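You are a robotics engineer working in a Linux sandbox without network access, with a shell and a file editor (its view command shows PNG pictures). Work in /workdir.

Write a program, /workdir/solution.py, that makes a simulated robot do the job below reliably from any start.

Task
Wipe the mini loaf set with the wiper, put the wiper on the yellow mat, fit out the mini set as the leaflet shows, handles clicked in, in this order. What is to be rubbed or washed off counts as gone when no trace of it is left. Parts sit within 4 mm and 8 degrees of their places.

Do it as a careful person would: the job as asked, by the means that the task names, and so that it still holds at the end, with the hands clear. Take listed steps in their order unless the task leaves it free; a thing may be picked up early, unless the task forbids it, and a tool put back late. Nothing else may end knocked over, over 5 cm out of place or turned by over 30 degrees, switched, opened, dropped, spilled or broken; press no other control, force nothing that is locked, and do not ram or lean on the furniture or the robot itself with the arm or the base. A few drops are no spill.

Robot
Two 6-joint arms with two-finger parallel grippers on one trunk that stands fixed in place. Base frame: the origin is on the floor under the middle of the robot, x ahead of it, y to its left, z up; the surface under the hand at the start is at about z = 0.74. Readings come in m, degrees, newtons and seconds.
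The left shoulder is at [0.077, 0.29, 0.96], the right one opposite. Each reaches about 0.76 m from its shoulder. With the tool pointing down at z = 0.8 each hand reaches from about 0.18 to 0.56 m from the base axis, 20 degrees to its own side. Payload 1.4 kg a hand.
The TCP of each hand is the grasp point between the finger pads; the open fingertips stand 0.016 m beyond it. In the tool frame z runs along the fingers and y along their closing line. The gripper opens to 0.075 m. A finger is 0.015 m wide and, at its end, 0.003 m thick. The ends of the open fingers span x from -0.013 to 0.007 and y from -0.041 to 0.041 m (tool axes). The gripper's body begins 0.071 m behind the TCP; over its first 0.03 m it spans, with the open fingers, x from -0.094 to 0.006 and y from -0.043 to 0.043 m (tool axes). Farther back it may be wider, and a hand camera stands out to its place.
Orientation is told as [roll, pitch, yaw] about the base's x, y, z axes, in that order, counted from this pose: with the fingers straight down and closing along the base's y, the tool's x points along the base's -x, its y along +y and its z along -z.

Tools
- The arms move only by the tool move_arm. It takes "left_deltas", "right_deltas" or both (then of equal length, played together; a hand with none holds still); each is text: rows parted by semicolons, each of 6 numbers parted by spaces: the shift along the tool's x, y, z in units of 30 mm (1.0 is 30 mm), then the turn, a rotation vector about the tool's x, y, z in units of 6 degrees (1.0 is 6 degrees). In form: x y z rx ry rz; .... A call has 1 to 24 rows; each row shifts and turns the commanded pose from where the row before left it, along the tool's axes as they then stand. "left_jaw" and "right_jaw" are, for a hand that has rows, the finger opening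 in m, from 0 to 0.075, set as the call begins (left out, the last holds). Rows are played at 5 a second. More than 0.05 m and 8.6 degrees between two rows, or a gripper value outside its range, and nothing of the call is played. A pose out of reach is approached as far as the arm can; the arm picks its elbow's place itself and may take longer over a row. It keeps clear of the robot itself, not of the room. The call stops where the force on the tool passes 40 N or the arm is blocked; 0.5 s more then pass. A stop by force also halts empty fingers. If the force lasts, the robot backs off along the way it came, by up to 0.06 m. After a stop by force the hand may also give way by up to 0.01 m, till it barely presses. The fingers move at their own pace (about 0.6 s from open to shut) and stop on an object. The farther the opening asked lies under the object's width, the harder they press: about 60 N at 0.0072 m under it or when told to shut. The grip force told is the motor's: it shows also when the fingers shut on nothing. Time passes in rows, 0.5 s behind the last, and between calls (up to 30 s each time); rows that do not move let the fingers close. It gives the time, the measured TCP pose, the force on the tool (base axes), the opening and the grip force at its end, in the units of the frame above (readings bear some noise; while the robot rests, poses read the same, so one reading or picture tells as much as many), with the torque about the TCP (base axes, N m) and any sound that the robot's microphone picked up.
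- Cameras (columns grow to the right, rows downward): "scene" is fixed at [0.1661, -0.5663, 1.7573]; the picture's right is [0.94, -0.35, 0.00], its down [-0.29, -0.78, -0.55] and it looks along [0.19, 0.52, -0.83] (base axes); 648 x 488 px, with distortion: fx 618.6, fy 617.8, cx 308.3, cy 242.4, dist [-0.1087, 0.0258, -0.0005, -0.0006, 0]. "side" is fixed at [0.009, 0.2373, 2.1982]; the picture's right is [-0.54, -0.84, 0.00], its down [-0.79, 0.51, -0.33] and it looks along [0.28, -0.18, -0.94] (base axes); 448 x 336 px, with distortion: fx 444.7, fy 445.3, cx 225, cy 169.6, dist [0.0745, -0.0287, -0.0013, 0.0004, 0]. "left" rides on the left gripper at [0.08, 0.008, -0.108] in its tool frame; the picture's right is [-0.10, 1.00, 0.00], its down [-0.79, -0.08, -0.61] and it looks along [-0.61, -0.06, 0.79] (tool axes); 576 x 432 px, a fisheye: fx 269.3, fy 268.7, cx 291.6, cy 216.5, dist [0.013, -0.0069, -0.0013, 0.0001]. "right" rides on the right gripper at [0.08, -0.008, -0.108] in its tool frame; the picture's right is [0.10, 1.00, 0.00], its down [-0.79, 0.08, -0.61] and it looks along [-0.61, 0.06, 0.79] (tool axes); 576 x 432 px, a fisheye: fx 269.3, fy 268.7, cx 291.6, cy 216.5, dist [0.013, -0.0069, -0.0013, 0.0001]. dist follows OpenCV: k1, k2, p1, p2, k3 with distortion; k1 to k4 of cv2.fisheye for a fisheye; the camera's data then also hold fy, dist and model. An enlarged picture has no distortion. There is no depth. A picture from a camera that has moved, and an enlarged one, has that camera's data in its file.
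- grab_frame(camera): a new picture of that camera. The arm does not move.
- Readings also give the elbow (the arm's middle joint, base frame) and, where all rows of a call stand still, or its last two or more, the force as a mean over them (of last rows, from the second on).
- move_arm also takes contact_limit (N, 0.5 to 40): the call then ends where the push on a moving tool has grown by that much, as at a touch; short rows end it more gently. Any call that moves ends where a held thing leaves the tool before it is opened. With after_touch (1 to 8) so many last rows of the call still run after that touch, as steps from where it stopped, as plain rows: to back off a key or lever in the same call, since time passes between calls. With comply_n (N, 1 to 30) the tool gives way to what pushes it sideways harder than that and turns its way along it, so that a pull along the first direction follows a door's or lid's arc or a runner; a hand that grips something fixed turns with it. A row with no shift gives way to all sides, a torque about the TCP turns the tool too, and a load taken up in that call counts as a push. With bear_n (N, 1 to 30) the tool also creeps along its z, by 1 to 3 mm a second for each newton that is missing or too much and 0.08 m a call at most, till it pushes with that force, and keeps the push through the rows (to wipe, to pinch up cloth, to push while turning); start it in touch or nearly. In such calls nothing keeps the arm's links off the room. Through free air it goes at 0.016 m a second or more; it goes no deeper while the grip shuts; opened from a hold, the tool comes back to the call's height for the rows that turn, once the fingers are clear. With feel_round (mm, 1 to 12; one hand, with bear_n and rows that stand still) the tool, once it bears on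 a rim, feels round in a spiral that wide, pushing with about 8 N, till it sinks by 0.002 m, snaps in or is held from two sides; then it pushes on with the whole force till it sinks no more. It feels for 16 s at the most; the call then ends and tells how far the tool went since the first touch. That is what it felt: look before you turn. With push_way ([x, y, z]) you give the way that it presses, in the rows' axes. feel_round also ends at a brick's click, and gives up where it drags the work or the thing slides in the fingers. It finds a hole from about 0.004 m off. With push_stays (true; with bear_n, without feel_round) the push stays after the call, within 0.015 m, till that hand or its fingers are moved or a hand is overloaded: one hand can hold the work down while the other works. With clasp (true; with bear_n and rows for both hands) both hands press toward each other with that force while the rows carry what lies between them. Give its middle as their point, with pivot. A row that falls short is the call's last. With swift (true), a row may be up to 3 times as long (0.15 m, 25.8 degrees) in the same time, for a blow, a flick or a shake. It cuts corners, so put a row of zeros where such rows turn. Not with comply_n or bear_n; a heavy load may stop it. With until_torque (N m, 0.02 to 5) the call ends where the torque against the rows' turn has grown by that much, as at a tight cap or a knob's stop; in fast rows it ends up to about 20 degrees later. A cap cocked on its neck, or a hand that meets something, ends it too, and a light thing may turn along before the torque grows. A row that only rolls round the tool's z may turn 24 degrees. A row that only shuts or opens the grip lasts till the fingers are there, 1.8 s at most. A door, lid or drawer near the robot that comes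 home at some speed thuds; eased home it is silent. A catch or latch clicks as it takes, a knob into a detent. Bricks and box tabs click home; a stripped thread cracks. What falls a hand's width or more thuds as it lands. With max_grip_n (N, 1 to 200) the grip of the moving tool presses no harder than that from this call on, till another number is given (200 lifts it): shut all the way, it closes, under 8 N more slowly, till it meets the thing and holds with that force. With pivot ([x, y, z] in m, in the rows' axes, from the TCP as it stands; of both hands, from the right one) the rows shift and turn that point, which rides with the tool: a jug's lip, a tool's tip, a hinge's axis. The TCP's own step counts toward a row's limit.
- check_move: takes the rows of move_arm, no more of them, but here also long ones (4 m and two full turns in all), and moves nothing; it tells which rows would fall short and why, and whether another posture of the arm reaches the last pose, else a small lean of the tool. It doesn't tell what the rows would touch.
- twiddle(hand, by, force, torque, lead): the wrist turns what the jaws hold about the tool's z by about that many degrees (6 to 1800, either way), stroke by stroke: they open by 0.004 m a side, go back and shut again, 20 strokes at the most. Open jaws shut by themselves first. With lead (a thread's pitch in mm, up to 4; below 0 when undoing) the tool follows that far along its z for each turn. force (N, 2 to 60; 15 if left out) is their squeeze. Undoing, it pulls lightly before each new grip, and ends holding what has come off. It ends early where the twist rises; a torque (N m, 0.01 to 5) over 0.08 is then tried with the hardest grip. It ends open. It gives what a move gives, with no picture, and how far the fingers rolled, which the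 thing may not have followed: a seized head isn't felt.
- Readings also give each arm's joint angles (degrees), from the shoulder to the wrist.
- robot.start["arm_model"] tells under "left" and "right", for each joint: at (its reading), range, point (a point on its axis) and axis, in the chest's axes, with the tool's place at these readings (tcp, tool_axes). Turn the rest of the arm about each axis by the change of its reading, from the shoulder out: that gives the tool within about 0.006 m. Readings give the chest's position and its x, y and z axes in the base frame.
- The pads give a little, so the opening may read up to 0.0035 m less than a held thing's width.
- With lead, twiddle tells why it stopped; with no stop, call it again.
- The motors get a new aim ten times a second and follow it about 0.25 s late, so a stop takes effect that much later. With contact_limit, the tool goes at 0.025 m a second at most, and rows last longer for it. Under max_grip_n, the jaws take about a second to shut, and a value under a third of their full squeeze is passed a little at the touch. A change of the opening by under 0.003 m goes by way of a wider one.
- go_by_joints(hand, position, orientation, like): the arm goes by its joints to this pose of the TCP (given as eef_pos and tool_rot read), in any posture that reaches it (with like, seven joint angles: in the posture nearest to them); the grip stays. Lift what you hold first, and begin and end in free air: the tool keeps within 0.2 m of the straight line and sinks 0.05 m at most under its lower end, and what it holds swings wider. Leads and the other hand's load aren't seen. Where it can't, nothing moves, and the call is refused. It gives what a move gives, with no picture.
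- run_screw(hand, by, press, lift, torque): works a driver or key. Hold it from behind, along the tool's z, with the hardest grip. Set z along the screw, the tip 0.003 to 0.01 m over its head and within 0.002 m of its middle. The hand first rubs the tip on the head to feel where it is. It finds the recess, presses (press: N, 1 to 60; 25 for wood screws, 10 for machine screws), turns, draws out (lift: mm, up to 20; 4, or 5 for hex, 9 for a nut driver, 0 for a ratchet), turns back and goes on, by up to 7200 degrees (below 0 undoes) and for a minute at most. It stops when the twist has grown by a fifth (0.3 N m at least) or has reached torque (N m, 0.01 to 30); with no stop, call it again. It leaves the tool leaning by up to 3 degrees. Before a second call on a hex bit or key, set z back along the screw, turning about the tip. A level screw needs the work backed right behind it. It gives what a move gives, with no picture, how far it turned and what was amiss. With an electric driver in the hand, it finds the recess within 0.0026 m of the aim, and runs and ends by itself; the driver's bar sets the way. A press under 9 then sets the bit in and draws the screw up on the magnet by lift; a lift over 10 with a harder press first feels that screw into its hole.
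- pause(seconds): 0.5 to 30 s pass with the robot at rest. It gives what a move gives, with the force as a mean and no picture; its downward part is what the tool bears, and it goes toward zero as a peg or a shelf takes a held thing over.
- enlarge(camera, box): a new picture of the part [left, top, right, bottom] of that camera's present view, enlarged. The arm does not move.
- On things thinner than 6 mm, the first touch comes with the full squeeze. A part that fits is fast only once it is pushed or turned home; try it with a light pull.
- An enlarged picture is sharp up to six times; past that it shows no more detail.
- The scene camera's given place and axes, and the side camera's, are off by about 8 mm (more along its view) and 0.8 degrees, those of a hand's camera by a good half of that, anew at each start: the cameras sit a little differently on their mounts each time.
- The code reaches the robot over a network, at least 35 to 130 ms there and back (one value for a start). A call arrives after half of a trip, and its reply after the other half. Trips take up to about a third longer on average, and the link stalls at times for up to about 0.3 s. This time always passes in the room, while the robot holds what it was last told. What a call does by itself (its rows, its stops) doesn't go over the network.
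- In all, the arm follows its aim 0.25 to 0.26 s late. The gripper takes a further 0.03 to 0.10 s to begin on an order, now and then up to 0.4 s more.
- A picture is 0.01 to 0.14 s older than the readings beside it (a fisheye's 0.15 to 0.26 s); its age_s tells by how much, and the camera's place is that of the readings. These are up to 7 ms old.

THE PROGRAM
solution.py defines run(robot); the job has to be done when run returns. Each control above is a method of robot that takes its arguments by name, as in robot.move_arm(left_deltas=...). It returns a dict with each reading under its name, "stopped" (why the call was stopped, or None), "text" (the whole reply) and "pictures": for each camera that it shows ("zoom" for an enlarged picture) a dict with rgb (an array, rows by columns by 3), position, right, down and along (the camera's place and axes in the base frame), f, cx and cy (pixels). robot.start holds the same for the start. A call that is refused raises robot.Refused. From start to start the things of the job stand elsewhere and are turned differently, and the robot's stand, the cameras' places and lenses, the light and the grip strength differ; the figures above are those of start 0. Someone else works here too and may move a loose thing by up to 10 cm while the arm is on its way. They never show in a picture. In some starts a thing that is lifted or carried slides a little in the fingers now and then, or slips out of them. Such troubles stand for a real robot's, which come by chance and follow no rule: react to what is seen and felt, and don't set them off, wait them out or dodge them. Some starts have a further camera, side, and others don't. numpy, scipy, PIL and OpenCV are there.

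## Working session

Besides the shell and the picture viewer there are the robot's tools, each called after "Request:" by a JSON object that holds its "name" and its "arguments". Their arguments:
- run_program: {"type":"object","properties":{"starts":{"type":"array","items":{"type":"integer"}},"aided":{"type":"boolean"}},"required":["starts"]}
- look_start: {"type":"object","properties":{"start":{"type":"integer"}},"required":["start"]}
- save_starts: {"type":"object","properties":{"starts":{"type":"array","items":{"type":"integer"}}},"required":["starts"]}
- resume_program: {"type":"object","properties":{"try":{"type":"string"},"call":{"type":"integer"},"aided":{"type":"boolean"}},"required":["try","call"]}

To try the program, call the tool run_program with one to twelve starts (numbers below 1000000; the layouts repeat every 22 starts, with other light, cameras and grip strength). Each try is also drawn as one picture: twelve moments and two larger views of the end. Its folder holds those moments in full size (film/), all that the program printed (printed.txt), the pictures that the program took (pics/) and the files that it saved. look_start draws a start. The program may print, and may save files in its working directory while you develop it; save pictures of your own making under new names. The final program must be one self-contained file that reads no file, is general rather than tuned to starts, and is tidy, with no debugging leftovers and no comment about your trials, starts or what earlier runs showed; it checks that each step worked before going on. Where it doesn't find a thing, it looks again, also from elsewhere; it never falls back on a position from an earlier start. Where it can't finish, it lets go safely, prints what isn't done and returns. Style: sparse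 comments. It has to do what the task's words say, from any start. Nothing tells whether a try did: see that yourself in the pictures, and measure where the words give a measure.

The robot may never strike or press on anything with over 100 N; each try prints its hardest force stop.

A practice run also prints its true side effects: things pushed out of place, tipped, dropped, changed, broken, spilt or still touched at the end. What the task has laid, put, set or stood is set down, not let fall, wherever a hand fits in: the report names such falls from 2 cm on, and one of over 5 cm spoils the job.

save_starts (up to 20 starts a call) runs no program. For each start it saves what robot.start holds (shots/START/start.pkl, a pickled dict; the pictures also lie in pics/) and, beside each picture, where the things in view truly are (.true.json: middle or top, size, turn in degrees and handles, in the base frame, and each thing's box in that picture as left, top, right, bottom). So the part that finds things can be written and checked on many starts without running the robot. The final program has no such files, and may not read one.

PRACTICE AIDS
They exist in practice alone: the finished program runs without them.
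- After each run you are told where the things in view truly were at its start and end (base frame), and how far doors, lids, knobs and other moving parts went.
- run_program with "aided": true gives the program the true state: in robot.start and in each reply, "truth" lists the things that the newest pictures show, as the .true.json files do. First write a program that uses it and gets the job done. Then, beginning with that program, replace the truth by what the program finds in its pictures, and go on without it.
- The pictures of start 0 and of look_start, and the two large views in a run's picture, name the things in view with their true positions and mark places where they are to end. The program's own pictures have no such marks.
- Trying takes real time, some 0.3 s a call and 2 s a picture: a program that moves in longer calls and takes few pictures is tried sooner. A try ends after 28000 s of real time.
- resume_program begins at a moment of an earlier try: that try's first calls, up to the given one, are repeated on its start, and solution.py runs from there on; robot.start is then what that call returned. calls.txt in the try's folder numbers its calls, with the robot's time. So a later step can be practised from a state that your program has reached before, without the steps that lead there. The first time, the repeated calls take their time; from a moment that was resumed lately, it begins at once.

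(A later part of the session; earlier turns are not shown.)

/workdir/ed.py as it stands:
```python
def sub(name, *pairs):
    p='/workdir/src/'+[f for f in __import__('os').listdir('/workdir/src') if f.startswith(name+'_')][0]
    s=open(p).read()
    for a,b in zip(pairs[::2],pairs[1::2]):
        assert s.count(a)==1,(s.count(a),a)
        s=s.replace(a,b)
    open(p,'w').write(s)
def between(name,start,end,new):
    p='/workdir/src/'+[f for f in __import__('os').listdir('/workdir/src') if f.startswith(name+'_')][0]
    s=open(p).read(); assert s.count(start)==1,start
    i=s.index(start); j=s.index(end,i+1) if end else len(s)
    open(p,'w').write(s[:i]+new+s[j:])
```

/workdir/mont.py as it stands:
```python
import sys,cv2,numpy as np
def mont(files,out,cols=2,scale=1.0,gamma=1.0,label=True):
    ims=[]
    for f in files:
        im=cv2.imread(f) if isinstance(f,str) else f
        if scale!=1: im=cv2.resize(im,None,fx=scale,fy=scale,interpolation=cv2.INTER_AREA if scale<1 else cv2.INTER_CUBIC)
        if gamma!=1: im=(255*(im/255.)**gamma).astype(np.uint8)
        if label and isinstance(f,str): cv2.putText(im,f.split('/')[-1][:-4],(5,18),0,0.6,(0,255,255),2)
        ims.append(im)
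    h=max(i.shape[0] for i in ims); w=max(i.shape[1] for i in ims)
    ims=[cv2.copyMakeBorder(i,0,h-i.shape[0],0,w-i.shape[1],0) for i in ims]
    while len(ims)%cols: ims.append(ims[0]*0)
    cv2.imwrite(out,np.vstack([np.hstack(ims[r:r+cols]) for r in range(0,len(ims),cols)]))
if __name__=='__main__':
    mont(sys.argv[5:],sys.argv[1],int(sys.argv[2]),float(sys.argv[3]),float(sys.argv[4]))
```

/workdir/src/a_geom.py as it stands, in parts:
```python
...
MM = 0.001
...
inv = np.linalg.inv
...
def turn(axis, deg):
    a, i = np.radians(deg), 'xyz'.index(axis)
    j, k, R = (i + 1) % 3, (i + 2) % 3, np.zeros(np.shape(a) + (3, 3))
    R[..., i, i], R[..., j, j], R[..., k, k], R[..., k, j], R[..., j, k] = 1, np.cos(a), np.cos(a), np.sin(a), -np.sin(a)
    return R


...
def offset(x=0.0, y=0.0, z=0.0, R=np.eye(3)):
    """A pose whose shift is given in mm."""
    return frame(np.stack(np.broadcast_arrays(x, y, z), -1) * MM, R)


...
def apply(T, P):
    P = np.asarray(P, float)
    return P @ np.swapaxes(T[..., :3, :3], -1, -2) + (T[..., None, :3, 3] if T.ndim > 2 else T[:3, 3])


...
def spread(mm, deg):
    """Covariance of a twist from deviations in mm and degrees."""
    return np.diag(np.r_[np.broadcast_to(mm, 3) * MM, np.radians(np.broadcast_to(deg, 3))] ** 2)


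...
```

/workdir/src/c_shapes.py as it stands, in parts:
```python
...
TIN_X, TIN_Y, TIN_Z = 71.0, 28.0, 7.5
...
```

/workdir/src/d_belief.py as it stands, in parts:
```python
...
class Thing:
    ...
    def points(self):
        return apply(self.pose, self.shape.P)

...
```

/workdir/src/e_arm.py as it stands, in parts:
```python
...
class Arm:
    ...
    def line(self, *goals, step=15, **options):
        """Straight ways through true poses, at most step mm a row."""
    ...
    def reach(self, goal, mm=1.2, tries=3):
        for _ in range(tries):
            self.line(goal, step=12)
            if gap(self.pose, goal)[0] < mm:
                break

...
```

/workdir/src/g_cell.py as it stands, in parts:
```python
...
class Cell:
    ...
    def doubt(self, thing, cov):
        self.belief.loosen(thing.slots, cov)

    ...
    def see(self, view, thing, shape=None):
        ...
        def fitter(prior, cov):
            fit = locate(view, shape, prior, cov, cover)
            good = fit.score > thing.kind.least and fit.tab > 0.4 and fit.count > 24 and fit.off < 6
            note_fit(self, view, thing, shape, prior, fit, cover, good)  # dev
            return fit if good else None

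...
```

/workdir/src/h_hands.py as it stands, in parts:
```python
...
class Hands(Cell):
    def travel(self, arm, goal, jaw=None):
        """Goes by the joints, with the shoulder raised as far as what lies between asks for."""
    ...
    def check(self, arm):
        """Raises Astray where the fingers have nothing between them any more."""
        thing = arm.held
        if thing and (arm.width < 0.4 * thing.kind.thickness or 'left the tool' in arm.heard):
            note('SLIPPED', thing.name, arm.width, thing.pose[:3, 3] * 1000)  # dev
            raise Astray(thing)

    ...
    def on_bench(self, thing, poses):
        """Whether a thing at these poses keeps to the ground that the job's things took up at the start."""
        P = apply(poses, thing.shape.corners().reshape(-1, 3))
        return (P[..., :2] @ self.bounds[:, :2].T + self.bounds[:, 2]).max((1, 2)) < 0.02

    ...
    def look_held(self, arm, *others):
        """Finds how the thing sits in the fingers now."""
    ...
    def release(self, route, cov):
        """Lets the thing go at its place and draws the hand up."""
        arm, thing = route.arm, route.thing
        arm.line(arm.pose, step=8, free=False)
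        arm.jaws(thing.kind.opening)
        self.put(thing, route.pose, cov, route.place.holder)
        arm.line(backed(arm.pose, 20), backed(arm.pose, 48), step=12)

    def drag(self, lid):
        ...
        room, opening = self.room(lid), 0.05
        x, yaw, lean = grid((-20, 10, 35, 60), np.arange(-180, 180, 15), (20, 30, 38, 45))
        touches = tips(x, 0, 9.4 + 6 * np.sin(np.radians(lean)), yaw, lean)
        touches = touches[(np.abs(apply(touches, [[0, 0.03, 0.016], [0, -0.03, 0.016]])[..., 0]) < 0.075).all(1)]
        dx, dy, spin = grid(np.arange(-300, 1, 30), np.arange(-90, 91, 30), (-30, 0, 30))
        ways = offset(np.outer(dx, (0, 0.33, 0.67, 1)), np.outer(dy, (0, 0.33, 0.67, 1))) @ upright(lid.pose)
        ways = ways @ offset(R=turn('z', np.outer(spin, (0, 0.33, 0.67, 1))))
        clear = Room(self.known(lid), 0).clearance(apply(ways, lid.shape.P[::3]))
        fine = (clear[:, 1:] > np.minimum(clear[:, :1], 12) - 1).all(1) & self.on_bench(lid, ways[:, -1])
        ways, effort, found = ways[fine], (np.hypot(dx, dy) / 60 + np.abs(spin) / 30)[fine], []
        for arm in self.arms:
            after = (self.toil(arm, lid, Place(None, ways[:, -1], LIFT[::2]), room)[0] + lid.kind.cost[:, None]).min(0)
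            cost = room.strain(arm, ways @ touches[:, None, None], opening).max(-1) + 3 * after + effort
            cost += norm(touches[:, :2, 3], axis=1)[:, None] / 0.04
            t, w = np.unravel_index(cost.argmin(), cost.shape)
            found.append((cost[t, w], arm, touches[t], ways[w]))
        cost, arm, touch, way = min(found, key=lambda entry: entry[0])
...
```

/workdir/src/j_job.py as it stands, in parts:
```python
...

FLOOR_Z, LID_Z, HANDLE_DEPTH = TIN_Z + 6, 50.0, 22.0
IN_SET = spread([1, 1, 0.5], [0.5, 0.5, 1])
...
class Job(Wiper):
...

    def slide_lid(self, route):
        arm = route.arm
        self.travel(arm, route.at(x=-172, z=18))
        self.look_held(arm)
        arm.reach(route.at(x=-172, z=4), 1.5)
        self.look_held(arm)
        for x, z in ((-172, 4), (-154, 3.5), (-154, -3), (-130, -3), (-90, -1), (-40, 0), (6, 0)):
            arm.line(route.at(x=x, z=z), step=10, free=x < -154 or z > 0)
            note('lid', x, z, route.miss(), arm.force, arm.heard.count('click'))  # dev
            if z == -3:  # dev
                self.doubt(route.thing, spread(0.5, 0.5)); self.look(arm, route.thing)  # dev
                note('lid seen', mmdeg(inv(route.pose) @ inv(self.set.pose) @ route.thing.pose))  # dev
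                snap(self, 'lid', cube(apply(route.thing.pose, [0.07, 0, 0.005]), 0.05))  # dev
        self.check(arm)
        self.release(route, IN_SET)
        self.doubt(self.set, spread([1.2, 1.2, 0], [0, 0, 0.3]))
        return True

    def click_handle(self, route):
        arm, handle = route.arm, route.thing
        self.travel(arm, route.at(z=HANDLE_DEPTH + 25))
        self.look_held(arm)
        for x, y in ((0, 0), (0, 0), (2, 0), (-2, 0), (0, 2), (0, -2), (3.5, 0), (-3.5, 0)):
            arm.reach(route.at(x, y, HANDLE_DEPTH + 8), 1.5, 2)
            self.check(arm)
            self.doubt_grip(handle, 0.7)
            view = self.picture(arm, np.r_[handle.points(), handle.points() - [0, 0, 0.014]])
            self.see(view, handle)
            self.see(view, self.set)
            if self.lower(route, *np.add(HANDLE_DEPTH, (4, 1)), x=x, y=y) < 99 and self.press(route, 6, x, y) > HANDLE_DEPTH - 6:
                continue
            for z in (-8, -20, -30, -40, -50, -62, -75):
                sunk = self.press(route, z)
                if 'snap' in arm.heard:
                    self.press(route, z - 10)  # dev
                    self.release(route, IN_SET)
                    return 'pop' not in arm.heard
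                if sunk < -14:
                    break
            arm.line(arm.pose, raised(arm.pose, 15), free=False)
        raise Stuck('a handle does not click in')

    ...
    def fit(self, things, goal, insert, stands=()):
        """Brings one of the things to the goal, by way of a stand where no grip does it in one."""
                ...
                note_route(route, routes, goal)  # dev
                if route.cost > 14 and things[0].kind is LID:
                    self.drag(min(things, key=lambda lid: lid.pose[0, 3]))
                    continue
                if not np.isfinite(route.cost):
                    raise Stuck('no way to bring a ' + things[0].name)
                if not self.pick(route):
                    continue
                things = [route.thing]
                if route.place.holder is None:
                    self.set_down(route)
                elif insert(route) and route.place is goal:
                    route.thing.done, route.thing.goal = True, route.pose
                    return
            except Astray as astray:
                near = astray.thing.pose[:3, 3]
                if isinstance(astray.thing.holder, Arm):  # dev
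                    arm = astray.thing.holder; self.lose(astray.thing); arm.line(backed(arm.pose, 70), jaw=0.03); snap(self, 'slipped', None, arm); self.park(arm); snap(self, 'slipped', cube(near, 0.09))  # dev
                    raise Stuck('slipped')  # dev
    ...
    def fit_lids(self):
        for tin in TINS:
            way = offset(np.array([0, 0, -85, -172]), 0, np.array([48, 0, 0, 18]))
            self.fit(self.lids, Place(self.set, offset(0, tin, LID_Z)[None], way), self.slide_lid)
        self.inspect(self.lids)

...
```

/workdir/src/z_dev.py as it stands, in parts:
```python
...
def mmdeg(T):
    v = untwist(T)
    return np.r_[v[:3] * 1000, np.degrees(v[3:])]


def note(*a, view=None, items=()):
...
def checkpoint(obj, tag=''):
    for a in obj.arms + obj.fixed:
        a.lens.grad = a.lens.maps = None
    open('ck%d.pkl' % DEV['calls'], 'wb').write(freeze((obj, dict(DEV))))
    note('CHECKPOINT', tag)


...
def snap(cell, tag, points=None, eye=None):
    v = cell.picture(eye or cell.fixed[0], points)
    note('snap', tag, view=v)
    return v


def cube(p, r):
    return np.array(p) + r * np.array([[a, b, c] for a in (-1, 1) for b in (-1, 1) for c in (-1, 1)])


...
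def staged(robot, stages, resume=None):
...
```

```bash
cd /workdir; HIDE="see (left|right) w|travel|see scene|see side" ./lg 18 3 CHECKPOINT | tail -50
```

```text
26 65s CHECKPOINT survey
26 65s truth loaf set [-0.76 -3.43] -0.4
26 65s truth false floor [-0.64 -2.  ] -0.1
26 65s truth false floor [-0.46 -2.64] -0.4
26 65s truth false floor [-0.44 -2.9 ] -0.4
26 65s truth lid [ 0.81 -3.1 ] -0.1
26 65s truth lid [ 0.09 -2.08] 0.1
26 65s truth lid [ 0.97 -3.23] -0.5
26 65s truth mat [-3. -4.] -90.0
26 65s truth divider [-1.84 -3.96] -0.3
26 65s truth divider [-1.84 -4.16] -0.3
26 65s truth divider [-1.84 -4.36] -0.3
26 65s truth handle [-2.21 -4.16] -0.3
26 65s truth handle [-2.43 -4.16] -0.3
26 65s CHECKPOINT <function note_truth at 0x7ff6713bd940>
26 65s ROUTE false floor left [0.6, 0.6, 0.6] direct from [353.36 -42.   739.93] 7 tip [ 0.  0. 13.] dir [ 0.   -0.45 -0.89] slant 0 0 to [ 0.  98.   7.5] 0
33 80s see left z false floor s 0.77 t 0.77 n 250 off 1.6 [ 0.2 -0.   0.7  0.1  0.1 -0.1] [v033_27]
35 85s grip at [ 0.44 -1.02  0.66 -0.07  0.11  0.06] [ 1.1 -1.6 -0.6]
36 86s shut false floor 0.008 [ 1.02 -1.32  1.78 -0.07 -0.09  0.25]
42 92s see left z false floor s 0.86 t 0.86 n 222 off 0.5 [ 0.1  0.   0.2  0.   0.  -0.1] [v042_30]
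43 96s lower false floor 25 [-0.6   2.08 22.95] [0.3 0.1 0.1]
44 97s lower false floor 8 [-0.25  0.09  8.69] [0.3 1.3 0.2]
45 98s press false floor -4 [-0.65  0.16  1.04] [-0.5  0.8  3. ]
48 102s ROUTE false floor left [1.7, 1.7] direct from [351.36 149.37 740.06] 5 tip [ 0.  0. 13.] dir [ 0.   -0.54 -0.84] slant 0 0 to [0.  0.  7.5] 0
52 105s see left z false floor s 0.76 t 0.76 n 249 off 0.9 [ 0.2 -0.1  0.2  0.1 -0.  -0. ] [v052_33]
54 109s grip at [ 0.44  0.63 -0.08  0.13  0.12 -0.39] [-0.7  0.1  1.5]
55 110s shut false floor 0.0078 [ 1.1  -0.13  0.78  0.1   0.02 -0.29]
61 116s see left z false floor s 0.88 t 0.88 n 224 off 0.4 [ 0.1 -0.1  0.1 -0.  -0.  -0. ] [v061_36]
62 120s lower false floor 25 [-1.28 -1.64 23.19] [ 4.8 -1.4 -0.4]
63 121s lower false floor 8 [ 4.36 -2.65 15.84] [-1.5 -0.2  0.6]
63 121s SLIPPED false floor 0.0 [543.38  53.66 763.38]
66 124s snap slipped [v066_37]
70 131s snap slipped [v070_38]
Traceback (most recent call last):
<run_path>.Astray: <<run_path>.Thing object at 0x7ff6713d55b0>
During handling of the above exception, another exception occurred:
Traceback (most recent call last):
<run_path>.Stuck: slipped
70 131s FAILED fit_floors Stuck('slipped')
70 131s CHECKPOINT failed
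```

```bash
cd /workdir; HIDE="see (left|right) w|travel|see scene|see side" ./lg 18 2 "CHECKPOINT fit_floors" | tail -90
```

```text
129 242s CHECKPOINT fit_floors
129 242s ROUTE lid left [9.9, 6.6, inf] stand from [450.05 337.8  739.94] -85 tip [-82.3   0.   15.5] dir [ 0.    0.28 -0.96] slant 0 0 to [510. 295. 740.] 0
133 251s see left z lid s 0.78 t 0.44 n 163 off 1.5 [-0.2  0.1  0.6  0.1 -0.   0. ] [v133_57]
135 255s grip at [ 0.62 -0.62 -0.69 -0.05 -0.09  0.02] [-0.4 -0.6  0.9]
136 256s shut lid 0.002 [ 1.81 -0.6  -0.54 -0.09  0.21 -0.05]
141 263s NOSEE left w lid s 0.84 t 0.22 n 133 off 1.0 [-0.5 -0.6 -0.5 -0.2  0.1 -0.1] [v141_59]
142 263s NOSEE left z lid s 0.82 t 0.21 n 133 off 1.1 [-0.4 -0.4 -0.4  0.   0.1 -0.1] [v142_60]
143 263s NOSEE left w lid s 0.83 t 0.30 n 137 off 0.7 [-0.4 -0.5 -0.6 -0.2  0.1 -0. ] [v143_62]
144 263s NOSEE left z lid s 0.82 t 0.20 n 132 off 1.1 [-0.4 -0.5 -0.4  0.   0.1 -0. ] [v144_63]
149 273s ROUTE lid left [0.1] direct from [510. 295. 740.] 0 tip [-82.3   0.   15.5] dir [ 0.   -0.28 -0.96] slant 0 0 to [ 0. 98. 50.] 0
154 281s see left z lid s 0.81 t 0.64 n 158 off 0.7 [ 0.1 -0.1  0.3 -0.   0.  -0. ] [v154_66]
157 286s grip at [-0.08 -0.34  0.39  0.05 -0.12  0.02] [-0.5 -0.5 -0.8]
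158 287s shut lid 0.0021 [ 0.2  -0.24  0.43  0.03 -0.01 -0.04]
164 292s see left z lid s 0.89 t 0.56 n 137 off 0.7 [-0.1  0.   0.1 -0.1  0.1 -0. ] [v164_69]
169 297s see left z lid s 0.90 t 0.59 n 137 off 0.6 [-0.  -0.1  0.1 -0.1  0.1 -0. ] [v169_72]
170 300s lid -172 4 [-173.67   -0.34    2.82] [-0.3 -0.3 -0.5] 0
171 301s lid -154 3.5 [-163.78    1.75   -2.72] [-1.8  0.6 -0.4] 0
172 302s lid -154 -3 [-162.33    3.19   -7.54] [-2.6 -1.6  1.1] 0
175 303s see left z lid s 0.88 t 0.54 n 135 off 0.9 [ 0.  -0.2 -0.1 -0.2  0.1 -0.1] [v175_75]
175 303s lid seen [-162.97    2.61   -7.76    0.58    2.07   -0.26]
176 303s snap lid [v176_76]
177 306s lid -130 -3 [-162.02    7.76  -15.74] [-7.3  0.7  0.5] 0
180 307s see left z lid s 0.89 t 0.52 n 113 off 0.6 [ 0.1 -0.   0.2 -0.1  0.1 -0. ] [v180_79]
180 307s lid seen [-162.49    7.4   -15.29    0.95    6.42   -0.23]
181 307s snap lid [v181_80]
182 311s lid -90 -1 [-153.93   12.21  -20.44] [-13.   -0.7   2.8] 0
183 313s lid -40 0 [-151.76   13.66  -15.1 ] [-17.   -1.9  10.1] 0
184 314s lid 6 0 [-146.29   13.96   -5.35] [-20.1  -0.4  13.6] 0
187 321s ROUTE lid left [6.7, inf] stand from [331.62 298.07 739.92] -87 tip [-82.3   0.   15.5] dir [ 0.    0.28 -0.96] slant 0 0 to [360. 295. 740.] -180
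191 327s see left z lid s 0.82 t 0.64 n 163 off 2.1 [-0.1 -0.1  0.8  0.1 -0.1 -0. ] [v191_83]
193 331s grip at [ 1.23  0.22 -0.5   0.    0.07  0.36] [0.1 0.1 0.6]
194 332s shut lid 0.0021 [ 2.53 -0.02  0.02  0.02  0.38  0.18]
196 335s TEXT ['stopped in row 2 (left hand): the held thing left the tool; the commanded pose is now the measured one']
196 335s SLIPPED lid 0.0 [333.59 300.53 784.83]
199 337s snap slipped [v199_84]
203 342s snap slipped [v203_85]
Traceback (most recent call last):
<run_path>.Astray: <<run_path>.Thing object at 0x7ff0d1aa5850>
During handling of the above exception, another exception occurred:
Traceback (most recent call last):
<run_path>.Stuck: slipped
203 342s FAILED fit_lids Stuck('slipped')
203 342s CHECKPOINT failed
```

```bash
cd /workdir; HIDE="see (left|right) w|travel|see scene|see side|truth" ./lg 18 4 "CHECKPOINT survey" | tail -70; echo; HIDE="see (left|right) w|travel|see scene|see side|truth" ./lg 18 2 "CHECKPOINT survey" | head -70
```

```text
28 68s CHECKPOINT survey
28 68s ROUTE none
28 68s DRAG left 0.25238131085582294 [10.    0.   13.09] 38.0 [335.12 258.31] [335.12 258.31] -95.70464833371881 -95.70464833371881
34 82s see left z lid s 0.81 t 0.57 n 138 off 2.1 [-0.1  0.3  0.3 -0.4 -0.   0. ] [v034_27]
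36 87s drag press [-7.   6.  21.2] [ 4.35 -7.87 -2.24]
37 88s dragged [-4.3  1.9 14.5] [ 4.44 -7.64 -1.82]
41 91s see left z lid s 0.87 t 0.61 n 121 off 1.1 [ 0.3  0.1 -0.1 -0.1 -0.1  0. ] [v041_30]
41 91s ROUTE none
41 91s DRAG left 0.25238131085582294 [10.    0.   13.09] 38.0 [340.17 252.68] [340.17 252.68] -95.35658699380842 -95.35658699380842
45 98s see left z lid s 0.82 t 0.63 n 142 off 1.4 [ 0.   0.3  0.  -0.2 -0.   0.1] [v045_33]
47 103s drag press [-4.8  2.1 18.4] [ 5.49 -8.15 -2.2 ]
48 104s dragged [-2.8  2.7 14.6] [ 5.69 -8.26 -1.89]
52 107s see left z lid s 0.88 t 0.70 n 121 off 1.2 [ 0.4  0.2 -0.1 -0.1 -0.1  0. ] [v052_36]
52 107s ROUTE none
52 107s DRAG left 0.25238131085582294 [10.    0.   13.09] 38.0 [345.3  245.68] [345.3  245.68] -94.92707415997232 -94.92707415997232
56 112s see left z lid s 0.83 t 0.52 n 142 off 1.7 [ 0.4  0.2 -0.3  0.2 -0.1  0. ] [v056_39]
58 116s drag press [-4.3  3.5 17.9] [ 4.96 -6.35 -2.26]
59 117s dragged [-4.5  3.3 13.3] [ 5.05 -6.63 -1.87]
63 120s see left z lid s 0.85 t 0.61 n 128 off 1.3 [ 0.3  0.2 -0.1 -0.2 -0.1  0.1] [v063_42]
63 120s ROUTE none
63 120s DRAG left 0.25238131085582294 [10.    0.   13.09] 38.0 [350.45 239.69] [350.45 239.69] -94.89328318266297 -94.89328318266297
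67 125s see left z lid s 0.85 t 0.59 n 137 off 1.6 [ 0.4  0.2 -0.2  0.1 -0.1  0. ] [v067_45]
69 130s drag press [-2.7  3.2 18.1] [ 6.33 -7.55 -2.47]
70 131s dragged [-3.6  1.7 13.3] [ 6.53 -7.55 -2.19]
74 134s see left z lid s 0.84 t 0.50 n 133 off 1.7 [ 0.7  0.1 -0.2  0.1 -0.2 -0.1] [v074_48]
74 134s ROUTE none
74 134s DRAG left 0.25238131085582294 [10.    0.   13.09] 38.0 [358.59 232.42] [358.59 232.42] -94.7858036584366 -94.7858036584366
78 139s see left z lid s 0.85 t 0.49 n 141 off 1.3 [ 0.5  0.2 -0.   0.1 -0.1 -0. ] [v078_51]
80 143s drag press [-3.8  3.2 16.1] [ 3.73 -6.39 -1.84]
81 144s dragged [-4.8  2.4 13.8] [ 3.87 -6.41 -1.64]
85 147s see left z lid s 0.72 t 0.57 n 128 off 0.9 [ 0.1  0.2  0.   0.  -0.1 -0.1] [v085_54]
85 147s ROUTE none
85 147s DRAG left 0.25238131085582294 [10.    0.   13.09] 38.0 [364.16 226.94] [364.16 226.94] -94.90330350854246 -94.90330350854246
89 152s see left z lid s 0.71 t 0.58 n 141 off 1.0 [ 0.1  0.2 -0.2  0.1 -0.  -0.1] [v089_57]
91 156s drag press [-5.5  3.3 16.2] [ 3.58 -5.07 -1.78]
92 158s dragged [-3.6  2.3 12.7] [ 3.58 -5.29 -1.38]
96 160s see left z lid s 0.77 t 0.67 n 120 off 0.8 [-0.1  0.2  0.  -0.1 -0.1 -0.1] [v096_60]
96 160s ROUTE none
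96 160s DRAG left 0.23973075851101935 [10.   0.  12.4] 30.0 [367.77 222.22] [367.77 222.22] -94.52932099612089 -94.52932099612089
100 166s see left z lid s 0.76 t 0.67 n 138 off 1.2 [ 0.2  0.   0.2 -0.   0.1  0.1] [v100_63]
102 170s drag press [-3.1  2.8 14.4] [-1.29 -0.69 -2.15]
103 171s dragged [-5.1  2.4 14.3] [-1.31 -0.7  -1.94]
107 174s see left z lid s 0.77 t 0.57 n 131 off 1.4 [ 0.6  0.  -0.3 -0.1  0.   0. ] [v107_66]
107 174s ROUTE none
107 174s DRAG left 0.24145604215788247 [10.   0.  12.4] 30.0 [368.38 221.99] [368.38 221.99] -94.67399410342628 -94.67399410342628
111 179s see left z lid s 0.77 t 0.67 n 139 off 2.9 [ 0.7 -0.1 -0.8  0.  -0.1  0.2] [v111_69]
113 185s drag press [-2.6  3.1 14.7] [-0.57  0.27 -1.64]
114 186s dragged [-2.6  3.2 14.1] [-0.73 -1.13 -1.5 ]
118 189s see left z lid s 0.76 t 0.55 n 130 off 1.4 [ 0.6 -0.  -0.2 -0.1  0.   0. ] [v118_72]
Traceback (most recent call last):
<run_path>.Stuck: a lid does not go to its place
118 189s FAILED fit_lids Stuck('a lid does not go to its place')
118 189s CHECKPOINT failed

58 134s CHECKPOINT survey
58 134s ROUTE false floor left [0.1, 0.1, 0.1] direct from [346.14 -37.67 739.85] -3 tip [ 0.  0. 13.] dir [ 0.   -0.34 -0.94] slant 0 0 to [ 0.  98.   7.5] 0
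65 149s see left z false floor s 0.83 t 0.83 n 250 off 0.8 [ 0.1 -0.3 -0.1 -0.1  0.1 -0. ] [v065_35]
67 153s grip at [-0.47 -0.97  0.63  0.02  0.08  0.35] [ 0.  -0.1  0.4]
68 154s shut false floor 0.0079 [ 0.58 -0.38  1.21 -0.   -0.03  0.25]
74 160s see left z false floor s 0.80 t 0.80 n 222 off 0.7 [ 0.  -0.3 -0.  -0.1 -0.   0. ] [v074_38]
75 164s lower false floor 25 [-0.46 -0.19 26.23] [1.5 0.8 1.1]
76 165s lower false floor 8 [-0.88 -0.04  7.23] [-1.6  0.3 -0.2]
77 166s press false floor -4 [ 0.03 -1.3   0.13] [ 3.7 -0.4  2.6]
80 169s ROUTE false floor left [0.2, 0.2] direct from [354.66  60.03 740.04] -9 tip [ 0.  0. 13.] dir [ 0.   -0.45 -0.89] slant 0 0 to [0.  0.  7.5] 0
84 173s see left z false floor s 0.79 t 0.79 n 250 off 0.7 [ 0.1 -0.3  0.   0.   0.1 -0. ] [v084_41]
86 177s grip at [-0.55 -1.08  0.32  0.02 -0.04  0.23] [-0.8  1.6  1.2]
87 178s shut false floor 0.008 [ 0.13 -1.28  0.92  0.06  0.07  0.15]
93 184s see left z false floor s 0.90 t 0.90 n 222 off 0.3 [ 0.  -0.1  0.   0.  -0.   0. ] [v093_44]
94 187s lower false floor 25 [-0.14 -1.16 26.92] [-1.2  0.4  0.2]
95 188s lower false floor 8 [-0.25 -0.85  7.84] [-0.3  0.2  0.5]
96 189s press false floor -4 [ 0.53 -0.96 -0.53] [ 2.6 -0.4  4.3]
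99 193s ROUTE false floor right [1.5] direct from [338.47 157.3  740.16] 1 tip [ 0.  0. 13.] dir [ 0.    0.54 -0.84] slant 0 0 to [  0.  -98.    7.5] 0
106 208s see right z false floor s 0.79 t 0.79 n 250 off 1.1 [-0.1 -0.  -0.1 -0.   0.2  0. ] [v106_47]
108 212s grip at [ 0.26  0.56  0.68 -0.13  0.11 -0.15] [-1.6 -0.8  0.3]
109 213s shut false floor 0.008 [-0.07  0.2   0.9   0.1  -0.2  -0.22]
115 219s see right z false floor s 0.81 t 0.81 n 225 off 0.6 [-0.1  0.   0.1  0.1  0.1 -0.1] [v115_50]
116 223s lower false floor 25 [-1.   -1.35 22.99] [-0.4 -0.2 -0.5]
117 224s lower false floor 8 [-1.83 -0.94  6.34] [-4.3 -1.6  0.3]
118 226s press false floor -4 [0.59 0.57 0.55] [-0.4 -0.6  2.5]
121 229s overlook 0 left 1.8315260608571018 75.42425552421413
126 242s fingers left score 0.73 off 1.3 [ 0.24 -0.27 -0.2  -0.04  0.1  -0.04]
127 242s see left z false floor s 0.86 t 0.86 n 152 off 1.4 [-0.6 -1.5  0.6  0.2 -0.2  0. ] [v127_52]
127 242s inspect false floor True [-0.51 -1.28  0.47  0.16 -0.22  0.01]
128 242s see left z false floor s 0.83 t 0.83 n 248 off 2.1 [ 2.2 -1.4  0.5  0.3 -0.2  0.1] [v128_53]
128 242s inspect false floor True [ 1.96 -1.26  0.37  0.28 -0.22  0.12]
129 242s see left z false floor s 0.79 t 0.79 n 155 off 1.2 [ 1.4  0.7 -0.1  0.  -0.3  0.1] [v129_54]
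129 242s inspect false floor True [ 1.17  0.65 -0.07  0.03 -0.29  0.09]
129 242s CHECKPOINT fit_floors
129 242s ROUTE lid left [9.9, 6.6, inf] stand from [450.05 337.8  739.94] -85 tip [-82.3   0.   15.5] dir [ 0.    0.28 -0.96] slant 0 0 to [510. 295. 740.] 0
133 251s see left z lid s 0.78 t 0.44 n 163 off 1.5 [-0.2  0.1  0.6  0.1 -0.   0. ] [v133_57]
135 255s grip at [ 0.62 -0.62 -0.69 -0.05 -0.09  0.02] [-0.4 -0.6  0.9]
136 256s shut lid 0.002 [ 1.81 -0.6  -0.54 -0.09  0.21 -0.05]
141 263s NOSEE left w lid s 0.84 t 0.22 n 133 off 1.0 [-0.5 -0.6 -0.5 -0.2  0.1 -0.1] [v141_59]
142 263s NOSEE left z lid s 0.82 t 0.21 n 133 off 1.1 [-0.4 -0.4 -0.4  0.   0.1 -0.1] [v142_60]
143 263s NOSEE left w lid s 0.83 t 0.30 n 137 off 0.7 [-0.4 -0.5 -0.6 -0.2  0.1 -0. ] [v143_62]
144 263s NOSEE left z lid s 0.82 t 0.20 n 132 off 1.1 [-0.4 -0.5 -0.4  0.   0.1 -0. ] [v144_63]
149 273s ROUTE lid left [0.1] direct from [510. 295. 740.] 0 tip [-82.3   0.   15.5] dir [ 0.   -0.28 -0.96] slant 0 0 to [ 0. 98. 50.] 0
154 281s see left z lid s 0.81 t 0.64 n 158 off 0.7 [ 0.1 -0.1  0.3 -0.   0.  -0. ] [v154_66]
157 286s grip at [-0.08 -0.34  0.39  0.05 -0.12  0.02] [-0.5 -0.5 -0.8]
158 287s shut lid 0.0021 [ 0.2  -0.24  0.43  0.03 -0.01 -0.04]
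164 292s see left z lid s 0.89 t 0.56 n 137 off 0.7 [-0.1  0.   0.1 -0.1  0.1 -0. ] [v164_69]
169 297s see left z lid s 0.90 t 0.59 n 137 off 0.6 [-0.  -0.1  0.1 -0.1  0.1 -0. ] [v169_72]
170 300s lid -172 4 [-173.67   -0.34    2.82] [-0.3 -0.3 -0.5] 0
171 301s lid -154 3.5 [-163.78    1.75   -2.72] [-1.8  0.6 -0.4] 0
172 302s lid -154 -3 [-162.33    3.19   -7.54] [-2.6 -1.6  1.1] 0
175 303s see left z lid s 0.88 t 0.54 n 135 off 0.9 [ 0.  -0.2 -0.1 -0.2  0.1 -0.1] [v175_75]
175 303s lid seen [-162.97    2.61   -7.76    0.58    2.07   -0.26]
176 303s snap lid [v176_76]
177 306s lid -130 -3 [-162.02    7.76  -15.74] [-7.3  0.7  0.5] 0
180 307s see left z lid s 0.89 t 0.52 n 113 off 0.6 [ 0.1 -0.   0.2 -0.1  0.1 -0. ] [v180_79]
180 307s lid seen [-162.49    7.4   -15.29    0.95    6.42   -0.23]
181 307s snap lid [v181_80]
182 311s lid -90 -1 [-153.93   12.21  -20.44] [-13.   -0.7   2.8] 0
183 313s lid -40 0 [-151.76   13.66  -15.1 ] [-17.   -1.9  10.1] 0
184 314s lid 6 0 [-146.29   13.96   -5.35] [-20.1  -0.4  13.6] 0
187 321s ROUTE lid left [6.7, inf] stand from [331.62 298.07 739.92] -87 tip [-82.3   0.   15.5] dir [ 0.    0.28 -0.96] slant 0 0 to [360. 295. 740.] -180
191 327s see left z lid s 0.82 t 0.64 n 163 off 2.1 [-0.1 -0.1  0.8  0.1 -0.1 -0. ] [v191_83]
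193 331s grip at [ 1.23  0.22 -0.5   0.    0.07  0.36] [0.1 0.1 0.6]
194 332s shut lid 0.0021 [ 2.53 -0.02  0.02  0.02  0.38  0.18]
196 335s TEXT ['stopped in row 2 (left hand): the held thing left the tool; the commanded pose is now the measured one']
196 335s SLIPPED lid 0.0 [333.59 300.53 784.83]
199 337s snap slipped [v199_84]
203 342s snap slipped [v203_85]
Traceback (most recent call last):
```

```bash
cd /workdir; for s in 6 7; do HIDE="see (left|right) w|travel|see scene|see side|truth" ./lg 18 $s "CHECKPOINT survey" | tail -70; echo; done
```

```text
27 66s CHECKPOINT survey
27 66s ROUTE handle left [2.2, 4.9] direct from [ 563.43 -192.63  744.07] 0 tip [-1.41 -7.07 53.53] dir [ 0.62 -0.56 -0.56] slant 0 0 to [  0.  151.9  24.7] 0
34 83s see left z handle s 0.69 t 0.69 n 84 off 2.4 [ 0.  -0.7 -0.3 -0.8 -0.2  0.1] [v034_27]
36 87s grip at [-1.3   0.17 -0.29  0.34  0.04 -0.18] [-2.4  2.1  0.3]
37 88s shut handle 0.0138 [-0.91  0.59 -0.6   0.18  0.17 -0.19]
43 95s see left z handle s 0.61 t 0.61 n 88 off 1.9 [ 0.9  0.  -0.1  0.1 -0.3  0.1] [v043_30]
47 100s see left z handle s 0.73 t 0.73 n 87 off 2.8 [-1.5  0.4  0.5 -0.  -0.4 -0.2] [v047_31]
47 100s see left z loaf set s 0.44 t 0.44 n 233 off 1.4 [-0.3  0.2  0.2  0.  -0.2 -0.1] [v047_32]
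48 102s lower handle 26.0 [ 0.19  0.12 27.34] [-1.2 -0.2  0.3]
49 103s lower handle 23.0 [ 0.07  0.91 22.39] [ 0.5 -0.1  0.7]
50 104s press handle 6 [-0.3  -0.25  5.45] [-1.6 -0.1  1.2]
51 105s press handle -8 [ 1.99 -0.72 -1.13] [-1.2  1.2  3.4]
52 107s TEXT ['heard: snap']
52 107s press handle -20 [ 2.42 -3.59 -2.72] [-2.3  2.1  7.6]
53 108s press handle -30 [ 3.29 -5.8  -3.88] [-7.8  2.4  9.3]
56 112s ROUTE handle right [0.1] direct from [ 562.62 -234.43  744.12] 0 tip [ 5.85  3.42 51.2 ] dir [ 0.47  0.3  -0.83] slant 0 0 to [   0.  -151.9   24.7] 0
61 121s see right z handle s 0.65 t 0.65 n 82 off 2.2 [ 0.1 -0.7 -0.3 -0.5 -0.3  0. ] [v061_36]
63 125s grip at [-1.63 -0.03 -0.56 -0.01 -0.01  0.01] [ 0.1 -0.9  0.3]
64 126s shut handle 0.0135 [-1.59  0.27 -0.58 -0.09  0.06  0.09]
70 132s see right z handle s 0.68 t 0.68 n 82 off 1.5 [-0.1  0.1 -0.1 -0.   0.4  0. ] [v070_39]
73 136s see right z handle s 0.71 t 0.71 n 82 off 0.6 [ 0.2  0.1 -0.3 -0.1  0.   0.1] [v073_40]
73 136s see right z loaf set s 0.45 t 0.45 n 215 off 4.2 [-1.6  0.5  1.1  0.2  0.2 -0.4] [v073_41]
74 137s lower handle 26.0 [-0.93 -0.21 24.83] [3.5 1.7 0. ]
75 138s lower handle 23.0 [ 2.27 -0.84 23.14] [ 3.7  0.5 -1.3]
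76 140s press handle 6 [1.09 0.45 7.3 ] [-1.7 -0.9  0.7]
77 141s press handle -8 [ 1.43  0.6  -2.27] [-0.5 -0.3  2.7]
78 142s TEXT ['heard: snap']
78 142s press handle -20 [ 3.08  1.01 -3.87] [-2.3 -0.6  7.2]
79 143s press handle -30 [ 4.8   2.92 -4.56] [-3.8 -3.  10.9]
82 147s CHECKPOINT fit_handles

27 67s CHECKPOINT survey
27 67s ROUTE handle right [4.0, 2.0] direct from [ 558.02 -288.43  744.22] 0 tip [ 8.59  7.07 53.53] dir [ 0.62  0.56 -0.56] slant 0 0 to [  0.  151.9  24.7] 0
31 73s see right z handle s 0.57 t 0.57 n 84 off 1.8 [-0.3 -0.7 -0.4 -0.1 -0.2  0. ] [v031_28]
33 77s grip at [-0.55 -0.73 -0.24  0.13 -0.02  0.24] [ 1.1 -1.2 -0.1]
34 78s shut handle 0.014 [-0.41  0.32  0.09  0.09  0.05  0.19]
40 86s see right z handle s 0.68 t 0.68 n 91 off 2.3 [-0.6  0.   0.   0.1 -0.5  0.2] [v040_31]
44 91s see right z handle s 0.66 t 0.66 n 91 off 0.2 [-0.1 -0.  -0.  -0.1 -0.   0.1] [v044_32]
44 91s NOSEE right z loaf set s 0.39 t 0.39 n 196 off 1.9 [ 0.1  0.7  0.7  0.2 -0.1 -0.1] [v044_33]
45 93s lower handle 26.0 [-0.47  0.3  26.44] [-1.  -0.7  0.1]
46 94s lower handle 23.0 [ 0.28  1.61 25.9 ] [ 0.1 -0.7  1.1]
47 95s press handle 6 [0.91 1.6  9.87] [ 0.1 -0.7  0.8]
48 96s press handle -8 [ 1.68  1.95 -1.  ] [2.4 1.5 0.9]
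49 97s TEXT ['heard: snap']
49 97s press handle -20 [ 3.27  4.01 -2.25] [-0.1 -0.6  2.1]
50 99s press handle -30 [ 4.13  4.5  -3.66] [-6.2 -5.7  5.7]
53 102s ROUTE handle right [0.1] direct from [ 556.89 -246.21  744.07] 0 tip [ 5.85  3.42 51.2 ] dir [ 0.47  0.3  -0.83] slant 0 0 to [   0.  -151.9   24.7] 0
57 108s see right z handle s 0.64 t 0.64 n 80 off 2.1 [ 0.2 -0.5 -0.2 -0.1 -0.4 -0. ] [v057_37]
59 112s grip at [-0.66  0.25 -0.74  0.15  0.15 -0.15] [ 0.9 -0.1 -0.3]
60 113s shut handle 0.0137 [ 0.21  0.89  0.27 -0.22  0.14 -0.11]
66 118s see right z handle s 0.65 t 0.65 n 82 off 0.7 [-0.3 -0.   0.   0.1  0.1  0.1] [v066_40]
69 122s see right z handle s 0.61 t 0.61 n 82 off 0.7 [ 0.4  0.1 -0.3  0.1  0.  -0. ] [v069_41]
69 122s see right z loaf set s 0.42 t 0.42 n 211 off 3.1 [-0.7  0.5  1.  -0.1  0.1 -0.2] [v069_42]
70 124s lower handle 26.0 [-1.11 -0.88 24.76] [ 2.5  0.2 -0.7]
71 125s lower handle 23.0 [ 0.59  0.58 23.83] [-2.6 -1.7 -0.2]
72 126s press handle 6 [1.01 0.66 7.4 ] [0.9 0.3 1.1]
73 128s TEXT ['heard: snap']
73 128s press handle -8 [ 1.64  1.41 -2.71] [-2.8 -0.5  1. ]
74 129s press handle -18 [ 1.69  1.75 -3.41] [-1.7 -1.3  5.6]
77 132s CHECKPOINT fit_handles
```

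```bash
cd /workdir/runs/018_start2; ls | head -120 | tr '\n' ' '; python3 ../../mont.py /workdir/tmp/a.png 2 1.0 1.0 v169_72.jpg v175_75.jpg v176_76.jpg v181_80.jpg
```

```text
calls.txt ck129.pkl ck203.pkl ck58.pkl film film.png log.txt moves.pkl pics printed.txt solution.py v006_1.jpg v007_2.jpg v008_3.jpg v009_4.jpg v010_5.jpg v011_6.jpg v012_7.jpg v017_8.jpg v020_9.jpg v024_10.jpg v027_11.jpg v033_12.jpg v036_13.jpg v040_14.jpg v043_15.jpg v045_16.jpg v048_17.jpg v048_18.jpg v048_19.jpg v048_20.jpg v051_21.jpg v051_22.jpg v051_23.jpg v051_24.jpg v055_25.jpg v055_26.jpg v055_27.jpg v055_28.jpg v058_29.jpg v058_30.jpg v058_31.jpg v058_32.jpg v064_33.jpg v064_34.jpg v065_35.jpg v073_36.jpg v073_37.jpg v074_38.jpg v083_39.jpg v083_40.jpg v084_41.jpg v092_42.jpg v092_43.jpg v093_44.jpg v105_45.jpg v105_46.jpg v106_47.jpg v114_48.jpg v114_49.jpg v115_50.jpg v126_51.jpg v127_52.jpg v128_53.jpg v129_54.jpg v132_55.jpg v132_56.jpg v133_57.jpg v141_58.jpg v141_59.jpg v142_60.jpg v143_61.jpg v143_62.jpg v144_63.jpg v153_64.jpg v153_65.jpg v154_66.jpg v163_67.jpg v163_68.jpg v164_69.jpg v168_70.jpg v168_71.jpg v169_72.jpg v174_73.jpg v174_74.jpg v175_75.jpg v176_76.jpg v179_77.jpg v179_78.jpg v180_79.jpg v181_80.jpg v190_81.jpg v190_82.jpg v191_83.jpg v199_84.jpg v203_85.jpg 
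```

View /workdir/tmp/a.png

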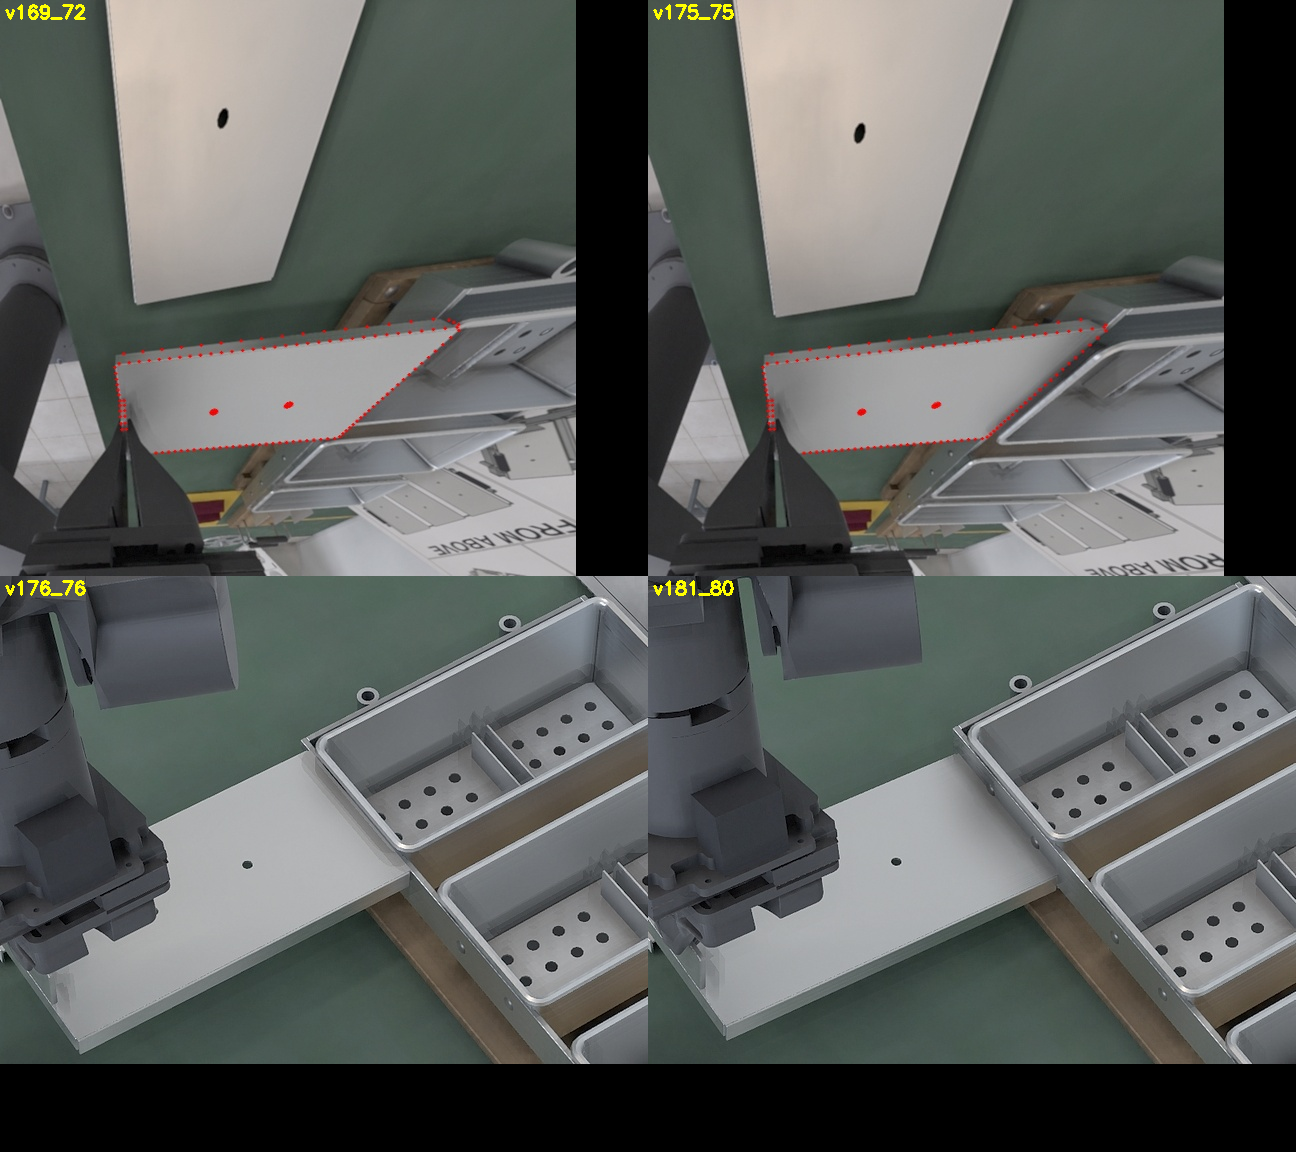

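```bash
cd /workdir; cat ed.py; cat > tmp/e.py <<'EOF'
from ed import *
sub('g', "good = fit.score > thing.kind.least and fit.tab > 0.4 and", "good = fit.score > thing.kind.least and (thing.holder or fit.tab > 0.4) and")
between('j', "    def slide_lid(self, route):", "    def click_handle", '''    def slide_lid(self, route):
        arm, lid = route.arm, route.thing

        def nose(x, y, z, dip):
            """The tool's pose with the lid's nose at x, and y and z off its track."""
            return route.place.origin @ route.pose @ offset(x, y, z, turn('y', dip)) @ offset(-NOSE) @ inv(lid.place)

        def where():
            T = inv(route.place.origin @ route.pose) @ lid.pose @ offset(NOSE)
            note('nose', mmdeg(T), arm.force)  # dev
            return T[:3, 3] / MM

        self.travel(arm, nose(-69, 0, 25, 2))
        self.look_held(arm)
        for y in (0, 2, -2):
            arm.reach(nose(-69, y, 12, 2), 1.5)
            self.look_held(arm)
            where()
            arm.line(nose(-69, y, 4, 2), step=4)
            where()
            arm.line(nose(-69, y, -6, 2), step=4, free=False)
            where()
            self.look_held(arm)
            snap(self, 'lid', cube(apply(lid.pose, [0.07, 0, 0.005]), 0.04))  # dev
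            if where()[2] < 3.5:
                break
        for x, z, dip in ((-58, -5, 1.5), (-45, -4, 1), (-20, -3, 0.5), (30, -2, 0), (NOSE + 8, 0, 0)):
            arm.line(nose(x, 0, z, dip), step=8, free=False)
            if where()[0] < x - 25:
                break
            if x in (-45,):  # dev
                self.look_held(arm); where()  # dev
        self.look_held(arm); where()  # dev
        snap(self, 'lid', lid.points())  # dev
        self.check(arm)
        self.release(route, IN_SET)
        self.doubt(self.set, spread([1.2, 1.2, 0], [0, 0, 0.3]))
        return True

''')
sub('j', "FLOOR_Z, LID_Z, HANDLE_DEPTH = TIN_Z + 6, 50.0, 22.0", "FLOOR_Z, LID_Z, NOSE, HANDLE_DEPTH = TIN_Z + 6, 50.0, 84.5, 22.0")
sub('j', "                things = [route.thing]\n", "                things = [route.thing]\n                self.route = route; checkpoint(self, 'picked')  # dev\n")
sub('j', "way = offset(np.array([0, 0, -85, -172]), 0, np.array([48, 0, 0, 18]))", "way = offset(np.array([0, 0, -85, -154]), 0, np.array([48, 0, 0, 25]))")
sub('h', "& self.on_bench(lid, ways[:, -1])", "& self.on_bench(lid, ways[:, -1]) & (dx < 0)")
EOF
./py tmp/e.py; cat > w/r1.py <<'EOF'


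def run(robot):
    staged(robot, ['fit_lids'], '018_start2/ck129.pkl')
EOF
./mk w/r1.py; sed -n 125,132p runs/018_start2/calls.txt | cut -c1-150
```

```text
def sub(name, *pairs):
    p='/workdir/src/'+[f for f in __import__('os').listdir('/workdir/src') if f.startswith(name+'_')][0]
    s=open(p).read()
    for a,b in zip(pairs[::2],pairs[1::2]):
        assert s.count(a)==1,(s.count(a),a)
        s=s.replace(a,b)
    open(p,'w').write(s)
def between(name,start,end,new):
    p='/workdir/src/'+[f for f in __import__('os').listdir('/workdir/src') if f.startswith(name+'_')][0]
    s=open(p).read(); assert s.count(start)==1,start
    i=s.index(start); j=s.index(end,i+1) if end else len(s)
    open(p,'w').write(s[:i]+new+s[j:])
1873 solution.py
125 242.1 s pause
126 242.1 s grab_frame
127 243.2 s enlarge
128 244.2 s enlarge
129 245.4 s enlarge
130 250.2 s move_arm
131 251.3 s pause
132 251.4 s grab_frame
```

Request:
{"name": "resume_program", "arguments": {"try": "018_start2", "call": 129, "aided": true}}

```text
start 2: the program ran to its end; ended at 366 s after 85 calls; force stops 0; side effects: none; picture: runs/019_start2/film.png
truly, at the start (base frame, m): wiper middle [0.384, -0.216, 0.751]; mini loaf set middle [0.54, 0.06, 0.772], turned -90.0 degrees; yellow mat top [0.385, -0.218, 0.744], turned -90.0 degrees; pierced false floor middle [0.344, 0.151, 0.752], turned -89.0 degrees; tin divider middle [0.522, -0.174, 0.764], turned -90.0 degrees; mini sliding lid middle [0.338, 0.292, 0.755], turned -177.0 degrees; pierced false floor middle [0.36, 0.054, 0.752], turned -100.0 degrees; tin divider middle [0.56, -0.174, 0.764], turned -90.0 degrees; mini sliding lid middle [0.457, 0.331, 0.755], turned -175.0 degrees; pierced false floor middle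 [0.35, -0.044, 0.752], turned 86.0 degrees; tin divider middle [0.598, -0.174, 0.764], turned -90.0 degrees; mini sliding lid middle [0.709, 0.343, 0.755], turned 80.0 degrees; carrying handle middle [0.56, -0.244, 0.778], turned -90.0 degrees; carrying handle middle [0.56, -0.286, 0.778], turned -90.0 degrees; red spacer middle [0.325, -0.565, 0.752], turned 180.0 degrees; five-hole plate middle [0.385, -0.435, 0.748], turned -65.0 degrees
truly, at the end (base frame, m): wiper middle [0.384, -0.216, 0.751]; mini loaf set middle [0.541, 0.06, 0.772], turned -90.0 degrees; yellow mat top [0.385, -0.218, 0.744], turned -90.0 degrees; pierced false floor middle [0.541, -0.038, 0.76], turned -90.0 degrees; tin divider middle [0.522, -0.174, 0.764], turned -90.0 degrees; mini sliding lid middle [0.339, 0.294, 0.755], turned -177.0 degrees; pierced false floor middle [0.542, 0.06, 0.76], turned -90.0 degrees; tin divider middle [0.56, -0.174, 0.764], turned -90.0 degrees; mini sliding lid middle [0.541, 0.158, 0.805], turned -90.0 degrees; pierced false floor middle [0.54, 0.157, 0.76], turned 90.0 degrees; tin divider middle [0.598, -0.174, 0.764], turned -90.0 degrees; mini sliding lid middle [0.709, 0.343, 0.755], turned 80.0 degrees; carrying handle middle [0.56, -0.244, 0.778], turned -90.0 degrees; carrying handle middle [0.56, -0.286, 0.778], turned -90.0 degrees; red spacer middle [0.325, -0.565, 0.752], turned 180.0 degrees; short silver post middle [0.37, -0.625, 0.771], turned 180.0 degrees
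END fit_lids
```

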